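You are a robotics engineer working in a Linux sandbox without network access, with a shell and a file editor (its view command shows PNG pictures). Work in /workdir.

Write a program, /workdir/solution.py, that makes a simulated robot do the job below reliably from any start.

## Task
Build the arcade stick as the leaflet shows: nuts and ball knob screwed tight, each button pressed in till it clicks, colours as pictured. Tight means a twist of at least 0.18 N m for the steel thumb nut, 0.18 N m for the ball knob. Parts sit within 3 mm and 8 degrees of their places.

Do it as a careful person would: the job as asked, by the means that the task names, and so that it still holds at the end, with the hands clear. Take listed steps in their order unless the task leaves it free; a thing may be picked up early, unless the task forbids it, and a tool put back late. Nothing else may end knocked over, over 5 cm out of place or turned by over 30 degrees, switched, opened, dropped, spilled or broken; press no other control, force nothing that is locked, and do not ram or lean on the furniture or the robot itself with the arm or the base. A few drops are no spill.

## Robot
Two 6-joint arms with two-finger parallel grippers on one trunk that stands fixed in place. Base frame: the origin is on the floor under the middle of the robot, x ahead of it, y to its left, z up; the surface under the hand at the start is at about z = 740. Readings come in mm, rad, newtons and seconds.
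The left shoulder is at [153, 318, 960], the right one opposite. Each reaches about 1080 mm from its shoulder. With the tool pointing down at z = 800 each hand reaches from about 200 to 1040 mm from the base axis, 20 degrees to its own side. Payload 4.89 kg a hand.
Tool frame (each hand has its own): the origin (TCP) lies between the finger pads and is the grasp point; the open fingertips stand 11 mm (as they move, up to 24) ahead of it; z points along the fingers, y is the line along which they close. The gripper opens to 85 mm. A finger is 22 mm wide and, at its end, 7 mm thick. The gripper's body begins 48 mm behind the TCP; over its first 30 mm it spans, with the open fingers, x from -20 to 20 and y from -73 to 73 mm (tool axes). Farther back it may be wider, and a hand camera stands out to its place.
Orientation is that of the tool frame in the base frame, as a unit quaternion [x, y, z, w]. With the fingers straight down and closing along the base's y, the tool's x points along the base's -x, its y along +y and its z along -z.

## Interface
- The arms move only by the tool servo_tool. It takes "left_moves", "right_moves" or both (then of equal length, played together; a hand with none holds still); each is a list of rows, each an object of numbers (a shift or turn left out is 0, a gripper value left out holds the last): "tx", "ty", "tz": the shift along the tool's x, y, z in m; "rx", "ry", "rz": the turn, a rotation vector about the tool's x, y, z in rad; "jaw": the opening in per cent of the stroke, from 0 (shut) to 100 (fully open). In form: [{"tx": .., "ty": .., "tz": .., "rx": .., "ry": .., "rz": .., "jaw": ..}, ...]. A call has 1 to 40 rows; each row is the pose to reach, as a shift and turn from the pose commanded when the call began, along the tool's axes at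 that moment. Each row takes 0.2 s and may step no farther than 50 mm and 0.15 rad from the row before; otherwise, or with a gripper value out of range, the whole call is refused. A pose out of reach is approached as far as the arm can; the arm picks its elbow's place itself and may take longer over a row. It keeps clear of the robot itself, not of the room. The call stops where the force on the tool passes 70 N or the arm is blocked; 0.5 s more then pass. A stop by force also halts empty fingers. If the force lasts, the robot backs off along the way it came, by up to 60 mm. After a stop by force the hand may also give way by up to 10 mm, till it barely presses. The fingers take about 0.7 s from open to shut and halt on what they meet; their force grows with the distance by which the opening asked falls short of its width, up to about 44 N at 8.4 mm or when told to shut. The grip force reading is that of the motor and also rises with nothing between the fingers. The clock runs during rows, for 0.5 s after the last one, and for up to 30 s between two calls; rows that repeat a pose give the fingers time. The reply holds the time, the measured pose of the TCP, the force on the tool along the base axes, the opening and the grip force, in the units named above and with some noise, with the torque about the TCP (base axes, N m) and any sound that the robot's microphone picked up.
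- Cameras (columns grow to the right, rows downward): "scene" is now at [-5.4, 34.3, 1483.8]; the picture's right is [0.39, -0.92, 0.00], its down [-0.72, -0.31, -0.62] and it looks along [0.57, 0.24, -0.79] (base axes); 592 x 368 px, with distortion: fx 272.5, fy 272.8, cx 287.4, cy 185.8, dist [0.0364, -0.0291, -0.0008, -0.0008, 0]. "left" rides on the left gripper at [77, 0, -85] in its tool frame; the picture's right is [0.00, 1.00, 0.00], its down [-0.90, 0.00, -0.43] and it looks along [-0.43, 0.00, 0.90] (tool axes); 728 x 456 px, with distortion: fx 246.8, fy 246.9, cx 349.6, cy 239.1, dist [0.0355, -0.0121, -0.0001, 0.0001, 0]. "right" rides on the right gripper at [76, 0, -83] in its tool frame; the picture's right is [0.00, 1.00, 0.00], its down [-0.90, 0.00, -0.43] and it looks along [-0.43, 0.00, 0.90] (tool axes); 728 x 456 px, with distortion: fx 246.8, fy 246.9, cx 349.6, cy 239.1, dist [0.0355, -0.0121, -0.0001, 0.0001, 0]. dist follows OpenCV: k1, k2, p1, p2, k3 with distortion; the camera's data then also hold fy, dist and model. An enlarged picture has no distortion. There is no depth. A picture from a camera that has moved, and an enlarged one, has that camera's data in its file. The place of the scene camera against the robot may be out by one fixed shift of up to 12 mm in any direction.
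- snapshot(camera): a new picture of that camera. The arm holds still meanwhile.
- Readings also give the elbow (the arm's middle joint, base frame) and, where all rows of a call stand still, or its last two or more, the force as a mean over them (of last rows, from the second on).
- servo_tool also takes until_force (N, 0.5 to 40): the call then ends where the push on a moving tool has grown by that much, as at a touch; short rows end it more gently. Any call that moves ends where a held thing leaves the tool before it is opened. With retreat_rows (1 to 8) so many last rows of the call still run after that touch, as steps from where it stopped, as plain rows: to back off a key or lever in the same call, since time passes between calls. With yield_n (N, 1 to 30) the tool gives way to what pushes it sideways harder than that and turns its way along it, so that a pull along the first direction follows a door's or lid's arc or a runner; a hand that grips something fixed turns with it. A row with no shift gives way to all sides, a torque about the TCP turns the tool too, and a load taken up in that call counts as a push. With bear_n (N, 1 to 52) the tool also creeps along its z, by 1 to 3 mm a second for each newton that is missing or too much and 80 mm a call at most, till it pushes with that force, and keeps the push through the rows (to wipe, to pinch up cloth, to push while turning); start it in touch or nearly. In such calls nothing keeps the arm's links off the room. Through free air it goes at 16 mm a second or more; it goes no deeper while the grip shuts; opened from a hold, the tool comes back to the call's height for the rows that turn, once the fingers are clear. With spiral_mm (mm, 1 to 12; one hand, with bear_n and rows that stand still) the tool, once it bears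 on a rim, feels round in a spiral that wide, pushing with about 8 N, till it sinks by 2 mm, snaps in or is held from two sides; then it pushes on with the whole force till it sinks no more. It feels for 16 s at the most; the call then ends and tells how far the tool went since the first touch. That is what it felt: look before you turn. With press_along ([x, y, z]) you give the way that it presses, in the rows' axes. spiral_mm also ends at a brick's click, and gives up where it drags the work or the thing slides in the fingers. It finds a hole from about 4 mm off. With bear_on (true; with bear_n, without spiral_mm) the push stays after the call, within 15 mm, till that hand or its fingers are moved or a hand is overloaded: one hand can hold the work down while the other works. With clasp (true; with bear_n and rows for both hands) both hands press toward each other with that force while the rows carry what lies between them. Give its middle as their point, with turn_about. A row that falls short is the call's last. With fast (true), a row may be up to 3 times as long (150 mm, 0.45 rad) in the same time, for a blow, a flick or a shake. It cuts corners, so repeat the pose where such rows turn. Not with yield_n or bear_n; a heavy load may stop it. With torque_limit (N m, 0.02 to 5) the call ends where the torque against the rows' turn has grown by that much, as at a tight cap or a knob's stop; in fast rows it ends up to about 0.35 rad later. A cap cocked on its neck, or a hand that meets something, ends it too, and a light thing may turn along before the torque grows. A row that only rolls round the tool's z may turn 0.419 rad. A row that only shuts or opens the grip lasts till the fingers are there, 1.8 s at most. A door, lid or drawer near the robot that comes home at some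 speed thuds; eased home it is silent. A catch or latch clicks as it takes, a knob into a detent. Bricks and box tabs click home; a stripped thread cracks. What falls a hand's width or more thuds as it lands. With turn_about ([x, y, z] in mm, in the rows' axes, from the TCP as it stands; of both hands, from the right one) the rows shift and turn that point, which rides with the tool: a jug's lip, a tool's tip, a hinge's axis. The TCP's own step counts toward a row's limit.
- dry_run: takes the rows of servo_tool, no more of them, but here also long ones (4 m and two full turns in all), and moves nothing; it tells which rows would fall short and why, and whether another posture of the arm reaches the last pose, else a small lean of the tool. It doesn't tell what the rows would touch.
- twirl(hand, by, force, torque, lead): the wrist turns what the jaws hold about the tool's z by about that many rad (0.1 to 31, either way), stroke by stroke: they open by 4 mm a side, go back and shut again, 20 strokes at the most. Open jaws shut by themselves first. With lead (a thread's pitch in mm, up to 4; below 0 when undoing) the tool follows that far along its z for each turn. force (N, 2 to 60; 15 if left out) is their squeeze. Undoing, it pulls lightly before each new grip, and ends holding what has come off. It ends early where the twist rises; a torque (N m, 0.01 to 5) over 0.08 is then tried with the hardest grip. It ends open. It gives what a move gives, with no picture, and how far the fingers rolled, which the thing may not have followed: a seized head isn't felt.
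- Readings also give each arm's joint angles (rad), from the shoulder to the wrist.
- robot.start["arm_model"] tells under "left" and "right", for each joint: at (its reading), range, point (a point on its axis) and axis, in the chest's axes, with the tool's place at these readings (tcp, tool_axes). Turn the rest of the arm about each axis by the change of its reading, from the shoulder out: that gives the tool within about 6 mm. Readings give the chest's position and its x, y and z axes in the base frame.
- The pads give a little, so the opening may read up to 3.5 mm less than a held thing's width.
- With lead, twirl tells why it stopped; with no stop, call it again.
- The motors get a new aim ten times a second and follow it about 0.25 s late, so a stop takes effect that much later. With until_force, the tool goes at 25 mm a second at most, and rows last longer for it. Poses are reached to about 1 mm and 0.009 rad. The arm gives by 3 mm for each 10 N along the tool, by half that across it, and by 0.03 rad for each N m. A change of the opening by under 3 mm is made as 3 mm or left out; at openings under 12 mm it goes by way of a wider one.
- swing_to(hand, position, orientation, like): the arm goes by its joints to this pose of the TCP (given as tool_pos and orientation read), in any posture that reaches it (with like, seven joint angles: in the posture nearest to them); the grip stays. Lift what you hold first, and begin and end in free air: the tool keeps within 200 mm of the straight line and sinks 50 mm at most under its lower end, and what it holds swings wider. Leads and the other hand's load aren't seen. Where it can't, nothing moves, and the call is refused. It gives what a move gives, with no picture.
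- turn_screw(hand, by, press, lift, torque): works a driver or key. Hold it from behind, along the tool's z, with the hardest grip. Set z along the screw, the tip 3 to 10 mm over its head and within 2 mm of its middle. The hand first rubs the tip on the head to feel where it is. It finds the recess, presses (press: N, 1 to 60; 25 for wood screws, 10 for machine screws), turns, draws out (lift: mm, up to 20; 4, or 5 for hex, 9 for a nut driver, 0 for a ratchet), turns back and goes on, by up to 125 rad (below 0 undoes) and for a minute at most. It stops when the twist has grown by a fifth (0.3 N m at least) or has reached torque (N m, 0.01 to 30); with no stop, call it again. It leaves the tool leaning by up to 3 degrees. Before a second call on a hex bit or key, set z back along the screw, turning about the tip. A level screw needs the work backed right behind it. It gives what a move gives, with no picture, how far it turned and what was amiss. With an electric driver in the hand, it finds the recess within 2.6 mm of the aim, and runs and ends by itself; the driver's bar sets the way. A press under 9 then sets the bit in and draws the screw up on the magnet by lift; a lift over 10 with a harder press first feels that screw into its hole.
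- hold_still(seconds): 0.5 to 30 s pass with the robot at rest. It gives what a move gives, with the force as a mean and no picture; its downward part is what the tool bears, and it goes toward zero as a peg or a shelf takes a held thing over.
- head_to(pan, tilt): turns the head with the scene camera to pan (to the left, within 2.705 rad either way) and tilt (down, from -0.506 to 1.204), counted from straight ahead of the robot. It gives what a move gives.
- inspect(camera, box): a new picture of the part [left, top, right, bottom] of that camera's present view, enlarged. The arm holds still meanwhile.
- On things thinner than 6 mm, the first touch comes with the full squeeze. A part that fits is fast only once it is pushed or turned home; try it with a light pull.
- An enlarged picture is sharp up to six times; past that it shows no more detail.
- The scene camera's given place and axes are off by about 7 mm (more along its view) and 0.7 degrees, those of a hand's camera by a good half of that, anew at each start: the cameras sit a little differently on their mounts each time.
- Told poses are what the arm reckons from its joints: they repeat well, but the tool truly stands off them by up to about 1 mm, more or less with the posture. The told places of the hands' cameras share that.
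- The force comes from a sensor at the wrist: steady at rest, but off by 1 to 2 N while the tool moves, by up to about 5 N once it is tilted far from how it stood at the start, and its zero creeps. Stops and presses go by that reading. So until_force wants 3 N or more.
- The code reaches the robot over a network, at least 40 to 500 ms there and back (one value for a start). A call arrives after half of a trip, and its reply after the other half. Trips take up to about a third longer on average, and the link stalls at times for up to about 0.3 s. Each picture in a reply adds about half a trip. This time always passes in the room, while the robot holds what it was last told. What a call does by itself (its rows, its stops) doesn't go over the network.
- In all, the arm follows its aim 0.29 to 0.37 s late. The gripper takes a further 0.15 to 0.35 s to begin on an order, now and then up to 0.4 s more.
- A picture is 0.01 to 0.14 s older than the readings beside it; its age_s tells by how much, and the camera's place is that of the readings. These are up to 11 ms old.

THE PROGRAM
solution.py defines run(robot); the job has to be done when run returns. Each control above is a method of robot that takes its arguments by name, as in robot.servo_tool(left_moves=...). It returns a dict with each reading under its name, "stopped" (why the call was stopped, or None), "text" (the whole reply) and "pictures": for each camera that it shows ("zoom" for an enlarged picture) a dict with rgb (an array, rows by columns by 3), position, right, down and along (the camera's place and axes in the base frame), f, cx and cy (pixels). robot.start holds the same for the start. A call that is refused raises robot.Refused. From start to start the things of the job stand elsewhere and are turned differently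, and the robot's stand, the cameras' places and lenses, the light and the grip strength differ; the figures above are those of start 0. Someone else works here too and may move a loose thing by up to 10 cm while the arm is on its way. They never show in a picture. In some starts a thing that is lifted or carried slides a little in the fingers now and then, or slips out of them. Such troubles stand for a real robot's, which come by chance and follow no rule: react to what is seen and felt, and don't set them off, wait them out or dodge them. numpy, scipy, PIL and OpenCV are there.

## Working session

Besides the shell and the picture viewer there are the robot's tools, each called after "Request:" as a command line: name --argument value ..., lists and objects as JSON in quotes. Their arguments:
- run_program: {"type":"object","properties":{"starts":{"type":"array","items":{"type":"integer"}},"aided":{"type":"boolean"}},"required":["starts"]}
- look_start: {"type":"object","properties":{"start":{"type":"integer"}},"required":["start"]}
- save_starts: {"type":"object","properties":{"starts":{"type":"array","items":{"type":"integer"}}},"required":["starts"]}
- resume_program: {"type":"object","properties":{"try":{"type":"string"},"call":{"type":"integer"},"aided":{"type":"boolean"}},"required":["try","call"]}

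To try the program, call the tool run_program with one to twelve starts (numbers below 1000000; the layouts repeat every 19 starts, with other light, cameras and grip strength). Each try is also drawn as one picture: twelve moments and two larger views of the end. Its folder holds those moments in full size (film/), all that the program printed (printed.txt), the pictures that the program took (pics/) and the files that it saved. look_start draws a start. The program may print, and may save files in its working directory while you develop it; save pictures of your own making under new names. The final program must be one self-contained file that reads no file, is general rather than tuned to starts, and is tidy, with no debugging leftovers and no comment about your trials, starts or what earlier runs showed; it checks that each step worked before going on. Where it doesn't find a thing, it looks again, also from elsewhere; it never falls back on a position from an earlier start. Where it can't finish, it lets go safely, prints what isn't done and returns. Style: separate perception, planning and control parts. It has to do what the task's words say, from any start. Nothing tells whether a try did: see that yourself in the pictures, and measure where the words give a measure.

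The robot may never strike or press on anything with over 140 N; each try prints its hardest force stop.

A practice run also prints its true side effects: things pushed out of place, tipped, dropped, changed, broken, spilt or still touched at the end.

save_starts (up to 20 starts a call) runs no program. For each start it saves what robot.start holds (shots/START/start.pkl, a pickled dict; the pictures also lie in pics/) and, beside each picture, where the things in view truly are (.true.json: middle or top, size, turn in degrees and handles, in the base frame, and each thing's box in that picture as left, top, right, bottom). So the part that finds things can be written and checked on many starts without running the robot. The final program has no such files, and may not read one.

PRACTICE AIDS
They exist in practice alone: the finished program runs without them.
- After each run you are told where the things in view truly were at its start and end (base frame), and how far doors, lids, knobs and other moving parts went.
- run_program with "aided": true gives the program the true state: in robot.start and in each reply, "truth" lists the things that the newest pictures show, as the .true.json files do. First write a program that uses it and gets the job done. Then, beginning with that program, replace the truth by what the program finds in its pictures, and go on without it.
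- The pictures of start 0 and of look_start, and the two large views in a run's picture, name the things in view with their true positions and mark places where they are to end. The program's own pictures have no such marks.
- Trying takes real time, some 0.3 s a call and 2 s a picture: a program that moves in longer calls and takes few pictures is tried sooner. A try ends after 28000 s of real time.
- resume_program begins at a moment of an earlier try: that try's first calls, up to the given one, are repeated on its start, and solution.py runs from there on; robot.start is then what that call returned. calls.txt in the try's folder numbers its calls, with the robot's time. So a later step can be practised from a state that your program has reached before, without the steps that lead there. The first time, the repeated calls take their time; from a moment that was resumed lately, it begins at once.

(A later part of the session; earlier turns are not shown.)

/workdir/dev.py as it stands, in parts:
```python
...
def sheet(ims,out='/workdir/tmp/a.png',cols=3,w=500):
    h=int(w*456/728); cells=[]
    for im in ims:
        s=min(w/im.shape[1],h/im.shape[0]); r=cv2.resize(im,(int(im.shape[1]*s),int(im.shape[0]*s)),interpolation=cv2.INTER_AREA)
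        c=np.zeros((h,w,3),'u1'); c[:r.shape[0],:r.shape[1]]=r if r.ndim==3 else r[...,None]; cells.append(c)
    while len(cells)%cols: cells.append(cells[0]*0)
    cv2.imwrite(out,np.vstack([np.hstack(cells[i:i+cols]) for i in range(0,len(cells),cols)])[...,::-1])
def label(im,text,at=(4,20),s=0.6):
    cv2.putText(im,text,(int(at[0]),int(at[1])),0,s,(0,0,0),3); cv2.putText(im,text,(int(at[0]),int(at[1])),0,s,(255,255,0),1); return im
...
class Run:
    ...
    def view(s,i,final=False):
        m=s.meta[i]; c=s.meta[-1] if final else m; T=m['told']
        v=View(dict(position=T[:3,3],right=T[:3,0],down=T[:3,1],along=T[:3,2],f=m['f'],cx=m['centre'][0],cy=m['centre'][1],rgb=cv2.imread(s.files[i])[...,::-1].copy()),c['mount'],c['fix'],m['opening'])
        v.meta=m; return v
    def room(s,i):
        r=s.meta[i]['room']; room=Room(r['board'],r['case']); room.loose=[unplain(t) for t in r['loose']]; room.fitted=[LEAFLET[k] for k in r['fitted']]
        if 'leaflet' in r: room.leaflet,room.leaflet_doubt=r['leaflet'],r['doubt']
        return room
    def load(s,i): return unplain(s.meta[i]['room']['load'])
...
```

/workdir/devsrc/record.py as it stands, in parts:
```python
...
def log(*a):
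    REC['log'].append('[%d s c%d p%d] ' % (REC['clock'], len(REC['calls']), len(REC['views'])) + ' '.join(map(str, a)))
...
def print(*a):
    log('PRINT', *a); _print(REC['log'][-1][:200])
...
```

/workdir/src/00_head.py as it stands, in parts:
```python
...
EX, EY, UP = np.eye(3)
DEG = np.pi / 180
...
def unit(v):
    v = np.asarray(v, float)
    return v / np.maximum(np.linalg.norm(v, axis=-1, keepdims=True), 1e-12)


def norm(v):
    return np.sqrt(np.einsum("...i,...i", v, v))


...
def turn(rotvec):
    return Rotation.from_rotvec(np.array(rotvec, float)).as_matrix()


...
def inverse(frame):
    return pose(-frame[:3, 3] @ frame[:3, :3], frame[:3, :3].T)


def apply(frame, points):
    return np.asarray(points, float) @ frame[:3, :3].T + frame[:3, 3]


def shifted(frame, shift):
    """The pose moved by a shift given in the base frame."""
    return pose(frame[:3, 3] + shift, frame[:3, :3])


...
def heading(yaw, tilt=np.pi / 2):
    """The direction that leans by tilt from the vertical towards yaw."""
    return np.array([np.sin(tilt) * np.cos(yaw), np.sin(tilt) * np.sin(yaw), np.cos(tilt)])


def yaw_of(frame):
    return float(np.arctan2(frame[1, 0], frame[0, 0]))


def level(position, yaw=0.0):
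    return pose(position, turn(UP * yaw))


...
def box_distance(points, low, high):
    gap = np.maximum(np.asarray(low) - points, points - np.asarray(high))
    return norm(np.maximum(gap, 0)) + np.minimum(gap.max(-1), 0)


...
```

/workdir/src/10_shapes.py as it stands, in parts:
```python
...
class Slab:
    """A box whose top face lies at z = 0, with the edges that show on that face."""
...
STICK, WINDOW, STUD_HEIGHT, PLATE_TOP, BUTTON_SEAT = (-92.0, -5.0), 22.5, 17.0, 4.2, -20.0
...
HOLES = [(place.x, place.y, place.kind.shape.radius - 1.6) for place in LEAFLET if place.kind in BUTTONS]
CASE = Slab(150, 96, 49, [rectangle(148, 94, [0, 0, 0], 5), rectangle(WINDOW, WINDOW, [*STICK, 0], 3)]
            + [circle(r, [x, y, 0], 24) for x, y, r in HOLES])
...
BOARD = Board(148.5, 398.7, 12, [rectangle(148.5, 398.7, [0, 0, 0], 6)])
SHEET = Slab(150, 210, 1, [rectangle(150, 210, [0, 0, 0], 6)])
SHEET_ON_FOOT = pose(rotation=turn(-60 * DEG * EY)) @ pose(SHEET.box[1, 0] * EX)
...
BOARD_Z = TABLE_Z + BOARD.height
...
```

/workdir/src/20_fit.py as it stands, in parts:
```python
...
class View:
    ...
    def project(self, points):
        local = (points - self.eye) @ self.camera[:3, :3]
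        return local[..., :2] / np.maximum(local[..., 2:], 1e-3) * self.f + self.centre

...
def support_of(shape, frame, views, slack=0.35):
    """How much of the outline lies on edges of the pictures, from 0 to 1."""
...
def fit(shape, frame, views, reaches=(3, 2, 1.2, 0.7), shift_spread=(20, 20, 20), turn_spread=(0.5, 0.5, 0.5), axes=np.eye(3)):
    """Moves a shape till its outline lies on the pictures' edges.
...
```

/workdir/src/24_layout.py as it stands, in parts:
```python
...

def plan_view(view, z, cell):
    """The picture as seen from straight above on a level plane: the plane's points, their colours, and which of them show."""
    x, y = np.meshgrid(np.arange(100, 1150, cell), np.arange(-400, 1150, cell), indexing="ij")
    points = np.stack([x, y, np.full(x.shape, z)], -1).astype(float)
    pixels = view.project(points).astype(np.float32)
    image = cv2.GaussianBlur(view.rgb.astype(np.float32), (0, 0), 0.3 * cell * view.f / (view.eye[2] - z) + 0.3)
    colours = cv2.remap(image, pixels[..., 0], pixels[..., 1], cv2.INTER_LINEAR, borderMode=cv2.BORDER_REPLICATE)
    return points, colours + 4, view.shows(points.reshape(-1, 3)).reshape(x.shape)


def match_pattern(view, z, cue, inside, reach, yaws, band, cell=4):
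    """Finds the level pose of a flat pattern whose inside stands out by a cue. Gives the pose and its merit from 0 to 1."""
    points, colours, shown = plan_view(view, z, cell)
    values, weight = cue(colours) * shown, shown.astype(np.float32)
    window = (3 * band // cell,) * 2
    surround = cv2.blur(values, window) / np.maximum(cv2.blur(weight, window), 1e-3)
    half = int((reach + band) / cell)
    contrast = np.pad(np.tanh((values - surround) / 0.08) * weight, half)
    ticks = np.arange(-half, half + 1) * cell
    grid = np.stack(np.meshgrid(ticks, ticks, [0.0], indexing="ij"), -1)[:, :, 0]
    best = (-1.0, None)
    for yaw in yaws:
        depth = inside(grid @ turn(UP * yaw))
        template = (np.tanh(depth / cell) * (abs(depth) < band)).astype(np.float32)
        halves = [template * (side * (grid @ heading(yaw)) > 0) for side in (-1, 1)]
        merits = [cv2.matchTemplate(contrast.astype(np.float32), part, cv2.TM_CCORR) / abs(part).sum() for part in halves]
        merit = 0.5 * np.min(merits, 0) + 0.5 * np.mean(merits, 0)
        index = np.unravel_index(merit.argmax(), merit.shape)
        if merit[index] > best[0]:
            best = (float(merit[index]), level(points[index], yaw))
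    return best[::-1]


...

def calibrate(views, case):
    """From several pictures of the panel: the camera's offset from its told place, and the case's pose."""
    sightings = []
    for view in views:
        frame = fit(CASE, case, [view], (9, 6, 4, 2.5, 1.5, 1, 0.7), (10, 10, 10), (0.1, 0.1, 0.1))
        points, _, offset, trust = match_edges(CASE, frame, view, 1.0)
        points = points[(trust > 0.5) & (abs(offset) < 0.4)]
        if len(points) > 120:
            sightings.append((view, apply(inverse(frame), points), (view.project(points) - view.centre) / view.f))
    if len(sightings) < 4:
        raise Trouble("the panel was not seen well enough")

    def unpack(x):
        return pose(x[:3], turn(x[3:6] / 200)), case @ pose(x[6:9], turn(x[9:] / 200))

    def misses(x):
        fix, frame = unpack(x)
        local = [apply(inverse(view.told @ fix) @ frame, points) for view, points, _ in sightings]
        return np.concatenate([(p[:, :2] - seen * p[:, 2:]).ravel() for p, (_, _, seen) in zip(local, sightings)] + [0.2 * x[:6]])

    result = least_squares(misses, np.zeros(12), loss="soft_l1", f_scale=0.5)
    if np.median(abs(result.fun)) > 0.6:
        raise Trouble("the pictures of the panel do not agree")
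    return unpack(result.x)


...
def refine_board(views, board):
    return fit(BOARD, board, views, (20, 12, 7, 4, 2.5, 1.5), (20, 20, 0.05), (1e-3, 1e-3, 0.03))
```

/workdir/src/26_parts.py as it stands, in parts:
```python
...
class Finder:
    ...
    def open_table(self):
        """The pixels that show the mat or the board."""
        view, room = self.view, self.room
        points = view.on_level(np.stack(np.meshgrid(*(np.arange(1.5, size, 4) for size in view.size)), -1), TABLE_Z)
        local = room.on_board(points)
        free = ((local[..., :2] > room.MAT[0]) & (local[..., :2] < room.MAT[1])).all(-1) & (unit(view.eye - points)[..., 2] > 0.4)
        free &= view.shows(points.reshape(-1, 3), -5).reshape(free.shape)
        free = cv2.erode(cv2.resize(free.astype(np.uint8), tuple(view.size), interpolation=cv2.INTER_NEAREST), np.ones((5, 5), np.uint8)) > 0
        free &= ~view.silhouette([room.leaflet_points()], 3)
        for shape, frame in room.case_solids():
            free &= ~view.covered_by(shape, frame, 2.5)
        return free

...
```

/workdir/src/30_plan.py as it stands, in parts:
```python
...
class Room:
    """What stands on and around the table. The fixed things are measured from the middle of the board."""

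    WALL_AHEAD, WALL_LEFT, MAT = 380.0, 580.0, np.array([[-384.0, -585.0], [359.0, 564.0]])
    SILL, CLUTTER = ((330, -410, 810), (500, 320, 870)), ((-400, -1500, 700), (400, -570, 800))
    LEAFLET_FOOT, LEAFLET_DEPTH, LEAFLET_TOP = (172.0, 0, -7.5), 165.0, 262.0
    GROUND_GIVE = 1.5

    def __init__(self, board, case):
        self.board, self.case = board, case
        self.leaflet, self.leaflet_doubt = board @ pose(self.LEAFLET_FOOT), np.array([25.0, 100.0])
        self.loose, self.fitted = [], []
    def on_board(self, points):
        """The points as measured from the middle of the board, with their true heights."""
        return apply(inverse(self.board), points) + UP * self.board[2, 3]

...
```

```bash
cd /workdir && python3 - <<'E'
import re
p='src/24_layout.py'; s=open(p).read()
a=s.index('def match_pattern'); b=s.index('def calibrate')
new='''def match_pattern(points, signs, inside, reach, yaws, band):
    """Finds the level pose of a flat pattern in a plan view of signs: above 0 inside it, below 0 outside. Gives the pose and its merit from 0 to 1."""
    half = int((reach + band) / PLAN_CELL)
    signs = np.pad(signs, half).astype(np.float32)
    ticks = np.arange(-half, half + 1) * PLAN_CELL
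    grid = np.stack(np.meshgrid(ticks, ticks, [0.0], indexing="ij"), -1)[:, :, 0]
    best = (-1.0, None)
    for yaw in yaws:
        depth = inside(grid @ turn(UP * yaw))
        template = (np.tanh(depth / PLAN_CELL) * (abs(depth) < band)).astype(np.float32)
        halves = [template * (side * (grid @ heading(yaw)) > 0) for side in (-1, 1)]
        merits = [cv2.matchTemplate(signs, part, cv2.TM_CCORR) / abs(part).sum() for part in halves]
        merit = 0.5 * np.min(merits, 0) + 0.5 * np.mean(merits, 0)
        index = np.unravel_index(merit.argmax(), merit.shape)
        if merit[index] > best[0]:
            best = (float(merit[index]), level(points[index], yaw))
    return best[::-1]


def inside_panel(points):
    flat = points[..., :2]
    holes = [norm(flat - (x, y)) - r for x, y, r in HOLES]
    return np.min([-box_distance(flat, *CASE.box[:, :2]) - 2, box_distance(flat - STICK, -WINDOW, WINDOW)] + holes, 0)


def inside_open_mat(points):
    return np.minimum(-box_distance(points[..., :2], *MAT), box_distance(points[..., :2], *BOARD.box[:, :2]))


def find_case(view):
    """The white panel with its dark holes, or None."""
    points, colours, shown = plan_view(view, BOARD_Z + CASE.height - 3)
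    light, window = np.log(colours.min(-1)) * shown, (9, 9)
    surround = cv2.blur(light, window) / np.maximum(cv2.blur(shown.astype(np.float32), window), 1e-3)
    frame, merit = match_pattern(points, np.tanh((light - surround) / 0.16) * shown, inside_panel, CASE.radius, np.arange(0, 360, 4) * DEG, 12)
    return fit(CASE, frame, [view], (14, 10, 7, 4, 3), (10, 10, 4), (0.04, 0.04, 0.1)) if merit > 0.35 else None


def find_board(view, case):
    """The grey board in the middle of the blue mat, or None. The white panel tells the colour of the light."""
    blueness = lambda rgb: np.log(rgb[..., 2] / rgb[..., 0])
    points, colours, shown = plan_view(view, case[2, 3])
    white = np.median(blueness(colours)[shown & (inside_panel(apply(inverse(case), points)) > 6)])
    points, colours, shown = plan_view(view, BOARD_Z - 6)
    signs = np.tanh((blueness(colours) - white - 0.19) / 0.06) * shown
    frame, merit = match_pattern(points, signs, inside_open_mat, norm(MAT).max(), np.arange(-6, 6.1, 1) * DEG, 30)
    return shifted(frame, 6 * UP) if merit > 0.25 else None


'''
s=s[:a]+new+s[b:]
s=s.replace('def plan_view(view, z, cell):','PLAN_CELL = 4\n\n\ndef plan_view(view, z):').replace('np.arange(100, 1150, cell), np.arange(-400, 1150, cell)','np.arange(100, 1200, PLAN_CELL), np.arange(-400, 1150, PLAN_CELL)').replace('0.3 * cell * view.f','0.3 * PLAN_CELL * view.f')
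open(p,'w').write(s)
p='src/10_shapes.py'; s=open(p).read()
s=s.replace('SHEET = Slab(','MAT = np.array([[-384.0, -585.0], [359.0, 564.0]])\nSHEET = Slab(',1); open(p,'w').write(s)
p='src/30_plan.py'; s=open(p).read()
s=s.replace('WALL_AHEAD, WALL_LEFT, MAT = 380.0, 580.0, np.array([[-384.0, -585.0], [359.0, 564.0]])','WALL_AHEAD, WALL_LEFT = 380.0, 580.0'); open(p,'w').write(s)
p='src/26_parts.py'; s=open(p).read()
s=s.replace('room.MAT','MAT'); open(p,'w').write(s)
E
cat > tmp/b2.py <<'E'
exec(open('/workdir/dev.py').read())
_m=match_pattern; M=[]
def match_pattern(*a):
    r=_m(*a); M.append(round(r[1],2)); return r
for n,c in pickle.load(open('tmp/boards.pkl','rb')):
    r=Run(n); v=r.view(0,False); t=time.time(); case=find_case(v); b=find_board(v,case); t=time.time()-t
    V=[r.view(i,True) for i in range(7)]; case=r.meta[9]['room']['case'] if len(r.meta)>9 else r.meta[-1]['room']['case']
    for w in V: w.screens=[(case,CASE.box-[[0,0,15],[0,0,1]])]
    b2=refine_board(V,b)
    print(n,M[-2:],b[:3,3]-c,round(yaw_of(b)/DEG),b2[:3,3]-c,round(yaw_of(b2)/DEG,2),round(support_of(BOARD,b2,V,1.0),2),round(support_of(BOARD,shifted(b2,[20,20,0]),V,1.0),2),round(t,1))
E
python3 tmp/b2.py
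```

```text
010_start0 [0.49, 0.37] [ 5.7 -1.5  0. ] 0 [ 0.06 -0.76 -0.01] 0.18 0.77 0.13 1.1
010_start2 [0.77, 0.44] [-8.3 -1.5  0. ] 0 [-0.38 -1.27 -0.01] 0.06 0.76 0.26 1.1
010_start5 [0.54, 0.28] [-6.3 -1.5  0. ] 0 [ 1.16  0.65 -0.01] 0.21 0.79 0.18 1.1
010_start7 [0.71, 0.49] [-0.3  2.5  0. ] 0 [ 0.9   0.03 -0.  ] 0.21 0.82 0.2 1.1
010_start8 [0.73, 0.48] [-6.3  8.5  0. ] 0 [ 0.59  0.54 -0.01] -0.1 0.82 0.2 1.0
010_start10 [0.8, 0.5] [-6.3 -3.5  0. ] 0 [-2.36 -0.7  -0.01] 0.49 0.74 0.19 1.0
010_start11 [0.69, 0.43] [  1.7 -11.5   0. ] 0 [ 0.26  0.7  -0.04] 0.18 0.84 0.18 1.0
010_start12 [0.74, 0.43] [-6.3  4.5  0. ] 0 [ 0.31  1.94 -0.01] 0.09 0.82 0.16 1.0
010_start13 [0.75, 0.44] [-13.   4.   0.] 0 [-0.66 -0.87 -0.03] 0.04 0.68 0.28 1.0Traceback (most recent call last):
  File "/workdir/tmp/b2.py", line 6, in <module>
    r=Run(n); v=r.view(0,False); t=time.time(); case=find_case(v); b=find_board(v,case); t=time.time()-t
                                                                     ~~~~~~~~~~^^^^^^^^
  File "/workdir/src/24_layout.py", line 59, in find_board
    points, colours, shown = plan_view(view, case[2, 3])
                                             ~~~~^^^^^^
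TypeError: 'NoneType' object is not subscriptable
```

```bash
cd /workdir && sed -i 's/case=find_case(v); b=find_board(v,case); t=time.time()-t/case=find_case(v); b=find_board(v,r.meta[-1]["room"]["case"] if case is None else case); t=time.time()-t/; s/^for n,c in pickle.load(open(.tmp\/boards.pkl.,.rb.)):/for n,c in pickle.load(open("tmp\/boards.pkl","rb"))[9:]:/' tmp/b2.py && python3 tmp/b2.py; python3 - <<'E'
exec(open('/workdir/dev.py').read())
ims=[]
for n in ('010_start15','010_start5','012_start5','010_start0'):
    r=Run(n); ims.append(label(r.view(0).rgb.copy(),n+str(r.meta[0]['tool'][:3,3].round())))
sheet(ims,cols=2,w=600)
E
```

```text
010_start15 [0.21, 0.39] [-5.  2.  0.] 0 [-1.89 -2.85 -0.01] -0.16 0.82 0.08 0.8
010_start16 [0.67, 0.47] [ 1. -6.  0.] 0 [-1.93 -0.91 -0.  ] -0.05 0.73 0.11 0.9
010_start17 [0.78, 0.46] [-7.  2.  0.] 0 [-1.43 -0.29  0.01] 0.02 0.79 0.12 0.9
011_start1 [0.73, 0.36] [-2.3  0.5  0. ] 0 [-0.01 -1.25 -0.01] 0.04 0.71 0.12 0.9
011_start2 [0.77, 0.52] [-4.3 -1.5  0. ] 0 [-0.35 -3.32 -0.01] -0.15 0.76 0.28 0.9
011_start4 [0.76, 0.55] [-2.56 -2.97  0.03] 0 [-0.   -0.01 -0.  ] -0.28 0.85 0.21 0.8
012_start0 [0.81, 0.53] [ 9.7 -1.5  0. ] 0 [-0.41 -1.18 -0.  ] 0.04 0.78 0.12 0.8
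012_start1 [0.73, 0.36] [-2.3  0.5  0. ] 0 [-0.09 -2.09 -0.01] -0.03 0.73 0.12 0.8
012_start2 [0.77, 0.52] [-4.3 -1.5  0. ] 0 [-0.39 -3.56 -0.02] -0.18 0.76 0.27 0.8
012_start3 [0.82, 0.35] [-2.3  2.5  0. ] 0 [-1.66 -1.19 -0.01] -0.29 0.68 0.08 1.0
012_start5 [0.77, 0.58] [-6.3 -1.5  0. ] 0 [-0.57  1.59 -0.  ] 0.05 0.87 0.16 1.1
012_start7 [0.71, 0.54] [-0.3  2.5  0. ] 0 [ 0.79  2.21 -0.02] 0.39 0.82 0.24 1.1
012_start8 [0.55, 0.36] [-2.3  8.5  0. ] 0 [-0.11  2.78 -0.  ] 0.19 0.72 0.16 1.1
012_start9 [0.66, 0.37] [-4.3 -1.5  0. ] 0 [-1.6  -0.49 -0.01] 0.55 0.57 0.09 0.9
012_start10 [0.76, 0.36] [-14.3  -7.5   0. ] 0 [-2.5   2.32  0.  ] 0.43 0.73 0.2 1.0
012_start11 [0.69, 0.39] [  1.7 -15.5   0. ] 0 [ 0.75  1.62 -0.04] 0.08 0.8 0.18 0.9
012_start12 [0.7, 0.32] [-6.3  0.5  0. ] 0 [ 0.07  1.22 -0.  ] -0.07 0.76 0.16 0.9
```

View /workdir/tmp/a.png

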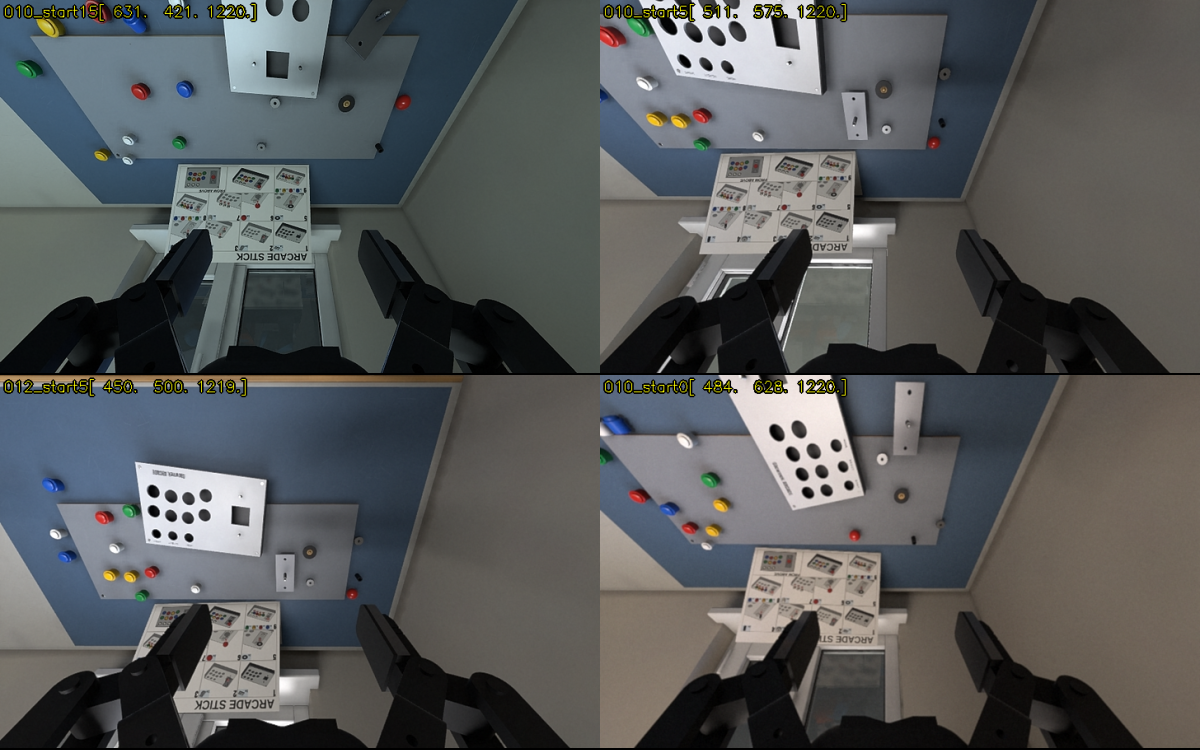

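```bash
cd /workdir && ls runs/012_start3/film; python3 - <<'E'
exec(open('/workdir/dev.py').read())
r=Run('012_start3'); v=r.view(0,True); room=r.room(12)
q=v.project(np.array([304,988,750.])); print(q, v.rgb.shape)
x,y=q.astype(int); im=v.rgb[max(y-60,0):y+90,x-140:x+100].copy(); 
fs=sorted(glob.glob('/workdir/runs/012_start3/film/*'))
sheet([cv2.resize(im,None,fx=3,fy=3)]+[cv2.imread(f)[...,::-1].copy() for f in (fs[7],fs[8],fs[-1])],cols=2,w=700)
E
```

```text
00_0s.png
01_11s.png
02_37s.png
03_51s.png
04_69s.png
05_80s.png
06_97s.png
07_110s.png
08_123s.png
09_140s.png
10_173s.png
11_186s.png
[594.55  86.2 ] (453, 728, 3)
```

View /workdir/tmp/a.png

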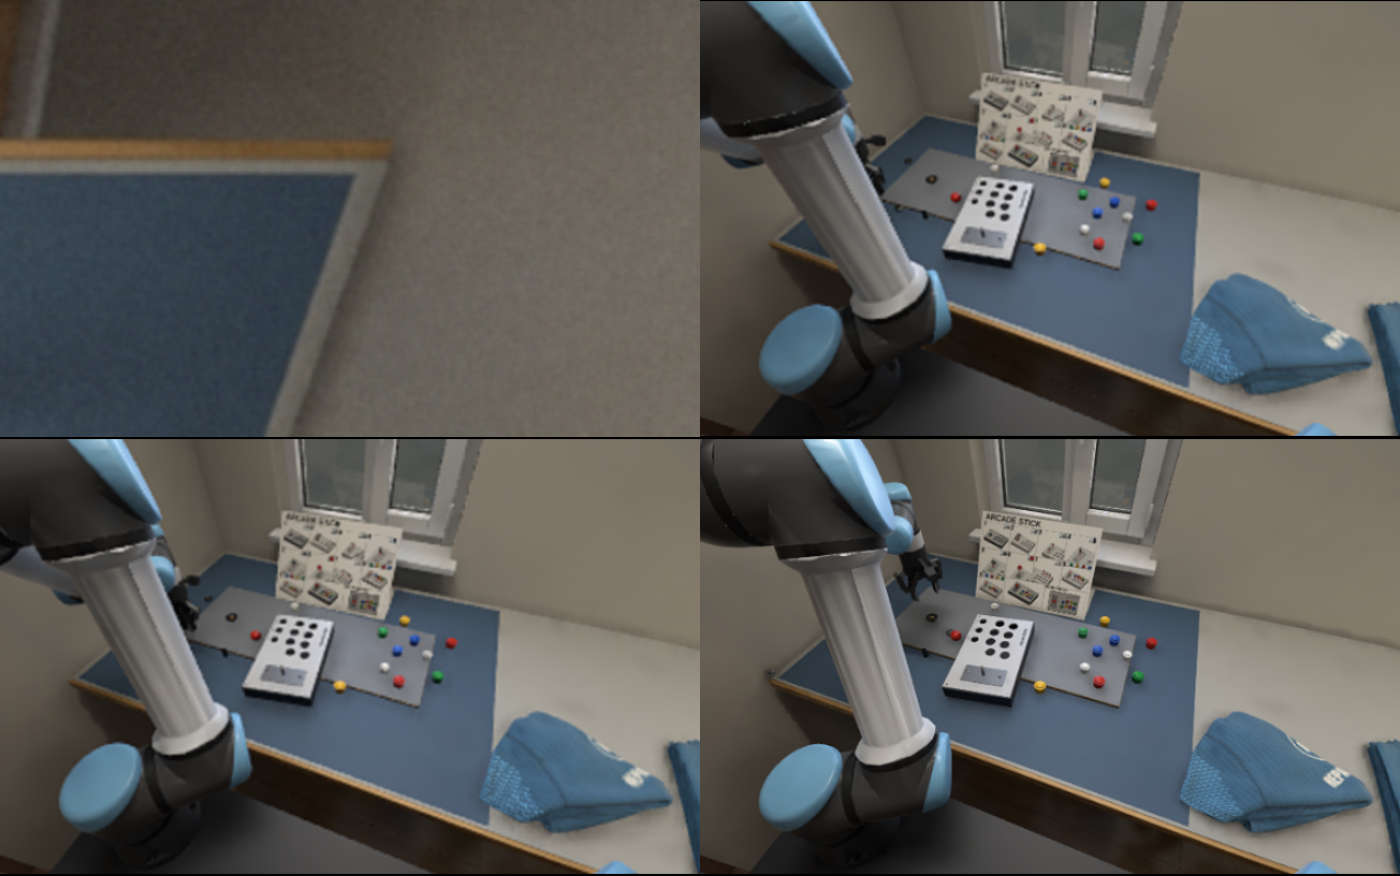

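```bash
cd /workdir && python3 - <<'E'
import re,glob,collections
import numpy as np
for f in sorted(glob.glob('runs/012_start*/log.txt')):
    t=open(f).read(); out=collections.defaultdict(list)
    for m in re.finditer(r'touch \(<place (\w+ \w+).*-> (\S+)',t): out[m[1].split()[1]].append(float(m[2]))
    if not out: continue
    forces=[re.findall(r'bear \((\d+) ',b)[-1] for b in t.split('=====')[7:] if 'snap' in b]
    print(f.split('/')[1][4:],dict(out),'\n    F',' '.join(forces),'spirals',t.count('spiral_mm'),'heard',collections.Counter(re.findall(r'heard: (.*)',t)))
    print('    turns',[round(sum(float(x) for x in re.findall(r'twirl .*-> \((\S+)',b)),1) for b in t.split('=====')[1:] if 'twirl' in b], 'sup',min(map(float,re.findall(r'sup (\S+)',t))), 'measure',re.findall(r'measure .*-> (.*\]|None)',t))
E
grep -h "spiral" runs/012_start{1,2,5,7,12}/log.txt | sed 's/.*first touch: //' | tr '\n' ' '
```

```text
start0 {'nut': [0.99, 0.76], 'knob': [0.46], 'button': [2.41, 2.29]} 
    F 35 35 spirals 2 heard Counter({'snap': 2})
    turns [6.0, 6.0, 6.1] sup 0.89 measure ['[-92.3  -5.2 -27.8]', '[-92.   -5.2 -27.8]', '[-92.3  -5.3 -27.8]']
start1 {'nut': [1.09, 1.21], 'knob': [0.58], 'button': [2.62, 2.94, 2.87, 2.81, 2.77, 2.38, 2.35, 2.57, 2.5, 2.6]} 
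    F 35 44 25 35 44 25 35 35 25 25 spirals 1 heard Counter({'snap': 10})
    turns [5.9, 5.9, 6.0] sup 0.86 measure ['[-92.1  -4.6 -27.8]', '[-92.4  -4.7 -27.8]', '[-92.1  -5.  -27.8]']
start10 {'nut': [0.29]} 
    F  spirals 0 heard Counter()
    turns [6.0] sup 0.95 measure []
start11 {'nut': [0.3, 0.41]} 
    F  spirals 3 heard Counter()
    turns [6.0, 5.9, 0.0] sup 0.93 measure ['[-92.   -5.1 -27.8]', '[-91.7  -5.2 -27.8]', '[-91.7  -5.  -27.8]', '[-91.5  -5.5 -27.8]']
start12 {'nut': [0.58, 0.37], 'knob': [0.46], 'button': [1.83, 2.05, 1.44, 1.58, 2.07, 1.53, 1.41, 1.94, 1.86, 1.46]} 
    F 35 25 25 35 35 25 25 44 25 25 spirals 0 heard Counter({'snap': 10})
    turns [6.0, 5.9, 6.0] sup 0.91 measure ['[-91.7  -4.9 -27.8]', '[-92.   -4.4 -27.8]', '[-91.8  -4.7 -27.8]']
start2 {'nut': [1.13, 1.17], 'knob': [0.97], 'button': [2.3, 2.35, 2.17, 2.05, 2.04, 2.09, 2.07, 2.42, 2.23, 2.02, 2.02]} 
    F 35 35 25 35 35 25 35 25 44 25 35 spirals 3 heard Counter({'snap': 11})
    turns [6.0, 6.2, 6.0] sup 0.93 measure ['[-91.7  -4.9 -27.8]', '[-91.9  -4.7 -27.8]', '[-91.6  -4.9 -27.8]']
start5 {'nut': [0.44, 0.52], 'knob': [0.29], 'button': [1.97, 2.12, 2.04, 1.78, 1.83, 1.73, 1.75, 2.03, 1.89, 1.56, 1.78]} 
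    F 25 25 35 35 35 35 35 25 35 25 25 spirals 1 heard Counter({'snap': 11})
    turns [6.0, 6.0, 5.9] sup 0.91 measure ['[-92.1  -5.3 -27.8]', '[-91.6  -5.1 -27.8]', '[-92.2  -5.5 -27.8]']
start7 {'nut': [0.85, 0.92], 'knob': [0.8], 'button': [2.45, 2.32, 2.21, 2.01, 2.18, 2.23, 2.17, 2.43, 1.94]} 
    F 35 25 35 25 25 35 25 35 35 spirals 3 heard Counter({'snap': 9})
    turns [6.0, 5.9, 6.0] sup 0.91 measure ['[-91.4  -4.8 -27.8]', '[-91.5  -4.8 -27.8]', '[-91.4  -5.1 -27.8]']
[-0.4, -0.5, -12.3]  [-0.4, -1.1, -0.3]  [-1.1, 0.4, -12.1]  [-0.8, 0.4, 0.2]  [-0.1, -0.9, -5.1]  [0.3, -0.5, -0.4]  [-2.5, 1.8, -0.2]  [-1.0, -0.3, 0.2]  
```

```bash
cd /workdir && cat > tmp/w1.py <<'E'
exec(open('/workdir/dev.py').read())
# plan views of the table's borders, in board coordinates
ims=[]
for n in ('012_start2','012_start5','012_start10'):
    r=Run(n); room=r.room(16); best={}
    for name,(x0,x1,y0,y1) in dict(left=(-100,100,520,640),far=(300,420,330,530),front=(-440,-320,200,400)).items():
        x,y=np.meshgrid(np.arange(x0,x1,0.5),np.arange(y0,y1,0.5),indexing='ij'); P=apply(room.board,np.stack([x,y,0*x-13],-1))
        sc=[]
        for i in range(0,min(len(r.meta),40)):
            m=r.meta[i]; loc=apply(inverse(m['told']),P[::20,::20].reshape(-1,3)); px=loc[:,:2]/loc[:,2:]*m['f']+m['centre']
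            ok=((px>0)&(px<[728,450])).all(1)&(loc[:,2]>0); sc.append(ok.mean()-loc[:,2].mean()/m['f']*0.15-0.3*(1-unit(m['told'][:3,3]-P.mean((0,1)))[2]))
        v=r.view(int(np.argmax(sc)),True); px=v.project(P).astype('f4'); im=cv2.remap(v.rgb,px[...,0],px[...,1],cv2.INTER_CUBIC)
        im=(255*(im/im.max())**0.7).astype('u1')
        if name!='left': im=im.transpose(1,0,2).copy(); a0=x0
        else: a0=y0
        im=cv2.resize(im,(480,300))
        for k in range(0,121,10): cv2.line(im,(k*4,0),(k*4,14),(255,0,0)); k%20 or label(im,str(a0+k),(k*4-14,30),0.4)
        ims.append(label(im,n[4:]+name+str(room.on_board(v.eye).round()),(4,290),0.5))
sheet(ims,cols=3,w=480)
E
python3 tmp/w1.py
```

```text
(no output)
```

View /workdir/tmp/a.png

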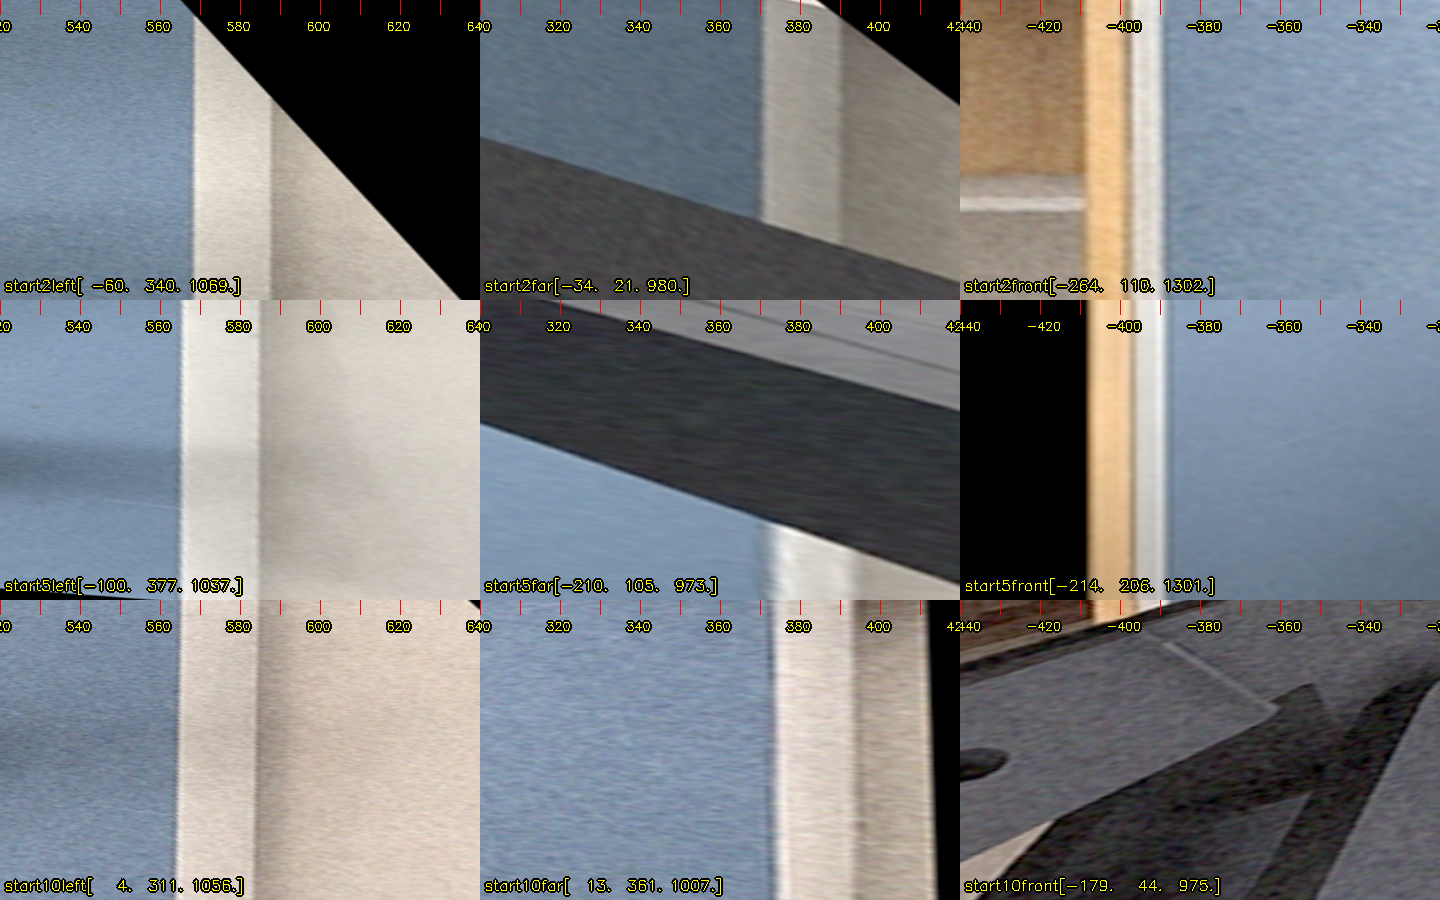

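```bash
cd /workdir
for s in 0 1 2 5 7; do grep -B3 -A2 "spiral" runs/012_start$s/log.txt | grep -v "track_case\|^--" | sed 's/stopped in row.*//; s/the left tool went since the first touch//; s/^\[[0-9]* s c[0-9]* //' | cut -c1-150; echo; done | head -70
```

```text
p27] fit_in_fingers (<thumb nut [-0.1 -0.  21.5] t180 s0.00 tr0.00> .)  -> <thumb nut [ 1.9  0.  19.8] t178 s0.63 tr0.00>  
p28] feel ([361.9 473.6 824.1] 10) {'step': 1.5} -> 11.73 at [360.9 473.4 835.8] F[-0.2  0.2  0. ] w25.2 q2.25 
p28] bear (10 [ 0. -0. -1.]) {'spiral_mm': 4} -> None at [363.5 472.8 829.7] F[-0.9 -0.1  1.8] w25.2 q2.26 
p28] set_opening (31.50)  -> None at [363.5 472.8 829.7] F[-0.3  0.   0.8] w31.6 q2.26   
p28] set_in (<place thumb nut -92.00 41.00>)  -> <place thumb nut -92.00 41.00>  
p48] fit_in_fingers (<white button [ 0.6  0.  23.9] t180 s0.00 tr0.00> .)  -> <white button [ 0.6  0.  24.2] t179 s0.80 tr0.00>  
p49] feel ([483.2 525.3 824.4] 10) {'step': 1.5} -> 9.85 at [482.3 525.1 834.2] F[-1.2 -1.   3.5] w27.2 q0.75 
p49] bear (10 [ 0. -0. -1.]) {'spiral_mm': 4} -> None at [482.3 524.7 822.1] F[-0.4 -0.3  1.5] w27.2 q0.75 
p49] set_opening (33.20)  -> None at [482.3 524.7 822.1] F[-0.6  0.1  0.1] w32.8 q0.75   
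p49] set_in (<place white button 37.00 66.00>)  -> <place white button 37.00 66.00>  

p43] fit_in_fingers (<white button [-0.4  0.  23.6] t180 s0.00 tr0.00> .)  -> <white button [ 0.3  0.1 24. ] t179 s0.67 tr0.00>  
p44] feel ([580.6 449.  825.2] 10) {'step': 1.5} -> 9.81 at [579.9 448.5 835. ] F[-1.1 -1.4 -0.4] w27.3 q0.97 
p44] bear (10 [ 0. -0. -1.]) {'spiral_mm': 4} -> None at [580.2 448.3 823.1] F[ 0.  -0.8  0.9] w27.3 q0.98 
p44] set_opening (33.20)  -> None at [580.1 448.4 823.1] F[-0.1 -0.3 -0.1] w32.8 q0.98   
p44] set_in (<place white button 37.00 66.00>)  -> <place white button 37.00 66.00>  

p19] fit_in_fingers (<lever unit [-0.7  0.  31.6] t180 s0.00 tr0.00> .)  -> <lever unit [-0.2  0.  31.6] t179 s0.65 tr0.00>  
p20] feel ([606.4 485.6 834.2] 10) {'step': 1.5} -> 25.26 at [606.5 486.2 859.5] F[-0.3  0.2 -2.1] w8.8 q1.20 
p20] bear (10 [ 0. -0. -1.]) {'spiral_mm': 4} -> None at [606.  484.8 833.8] F[-0.1  0.8 -1.7] w8.8 q1.21 
p20] set_opening (15.80)  -> None at [606.  484.9 834.1] F[-0.1  0.2  0.3] w16.0 q1.21   
p20] set_in (<place lever unit -92.00 -5.00>)  -> <place lever unit -92.00 -5.00>  
p45] fit_in_fingers (<white button [-0.1  0.  24.1] t180 s0.00 tr0.00> .)  -> <white button [ 0.8  0.1 24.2] t179 s0.69 tr0.00>  
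p46] feel ([677.8 356.1 828.4] 10) {'step': 1.5} -> 9.55 at [677.5 356.4 837.9] F[0.  0.4 0.1] w27.2 q-0.64 
p46] bear (10 [-0. -0. -1.]) {'spiral_mm': 4} -> None at [676.6 356.3 825.9] F[1.1 0.8 0.8] w27.2 q-0.65 
p46] set_opening (33.20)  -> None at [676.6 356.3 825.9] F[0.3 0.  0.1] w33.6 q-0.65   
p46] set_in (<place white button 37.00 66.00>)  -> <place white button 37.00 66.00>  
p65] fit_in_fingers (<yellow button [-0.1 -0.  23.4] t180 s0.00 tr0.00> .)  -> <yellow button [-0.3  0.1 24. ] t180 s0.76 tr0.00>  
p66] feel ([627.3 315.7 828.5] 10) {'step': 1.5} -> 7.89 at [627.6 316.5 836.3] F[-0.1 -0.1 -0.4] w33.2 q-1.36 
p66] bear (10 [-0. -0. -1.]) {'spiral_mm': 4} -> None at [626.3 316.3 825.8] F[1.6 0.8 1.2] w33.2 q-1.34 
p66] set_opening (39.20)  -> None at [626.3 316.3 825.8] F[ 0.3  0.  -0.1] w38.8 q-1.34   
p66] set_in (<place yellow button 78.00 16.00>)  -> <place yellow button 78.00 16.00>  

p52] measure (<place lever unit -92.00 -5.00> .)  -> [-92.2  -5.5 -27.8]  
p52] feel ([458.5 387.9 861.5] 10) {'step': 1.5} -> 11.26 at [458.2 387.8 872.8] F[0.2 0.1 1. ] w34.0 q1.15 
p52] bear (10 [ 0.1  0.  -1. ]) {'spiral_mm': 4} -> None at [457.9 386.9 867.5] F[-2.3 -0.1  3. ] w34.0 q1.15 
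p52] set_opening (40.60)  -> None at [459.  387.6 867.7] F[-0.4  0.3  0.9] w40.8 q1.15   
p52] set_in (<place ball knob -92.00 -5.00>)  -> <place ball knob -92.23 -5.48>  

p22] fit_in_fingers (<thumb nut [-0.2 -0.  21.5] t180 s0.00 tr0.00> .)  -> <thumb nut [ 2.6 -0.  19.1] t179 s0.60 tr0.00>  
p23] feel ([559.2 487.2 833.7] 10) {'step': 1.5} -> 12.72 at [559.  487.5 846.4] F[ 0.2  0.3 -0.6] w25.6 q1.71 
p23] bear (10 [-0. -0. -1.]) {'spiral_mm': 4} -> None at [560.  485.8 840.1] F[ 0.1 -0.3  0.2] w25.2 q1.72 
p23] set_opening (31.50)  -> None at [560.  485.9 840. ] F[-0.2  0.4 -0.3] w31.6 q1.72   
p23] set_in (<place thumb nut -92.00 -51.00>)  -> <place thumb nut -92.00 -51.00>  
p42] fit_in_fingers (<white button [ 0.2 -0.  23.3] t180 s0.00 tr0.00> .)  -> <white button [ 0.2 -0.1 23.4] t179 s0.67 tr0.00>  
p43] feel ([677.  356.4 829.6] 10) {'step': 1.5} -> 7.97 at [677.2 356.6 837.6] F[-0.3  0.8 -0.6] w27.2 q-0.63 
p43] bear (10 [-0.  0. -1.]) {'spiral_mm': 4} -> None at [674.7 358.6 826.7] F[ 3.3 -3.6  7.8] w27.2 q-0.63  : [-2.5, 1.8, -0.2] 
p43] set_opening (33.20)  -> None at [674.7 358.6 826.7] F[ 0.   1.  -0.2] w32.8 q-0.63   
p43] set_in (<place white button 37.00 66.00>)  -> <place white button 37.00 66.00>  
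p58] fit_in_fingers (<red button [ 0.   0.  23.9] t180 s0.00 tr0.00> .)  -> <red button [-0.1 -0.1 24.3] t179 s0.70 tr0.00>  
p59] feel ([626.8 356.7 829.3] 10) {'step': 1.5} -> 8.44 at [627.2 356.6 837.7] F[-0.6  0.6  0.1] w33.2 q-1.17 
p59] bear (10 [ 0.  0. -1.]) {'spiral_mm': 4} -> None at [626.4 356.3 826.2] F[0.2 1.2 0. ] w33.2 q-1.15 
p59] set_opening (39.20)  -> None at [626.3 356.3 826.2] F[-0.3  0.9 -0.5] w38.8 q-1.15   
p59] set_in (<place red button 37.00 16.00>)  -> <place red button 37.00 16.00>  
```

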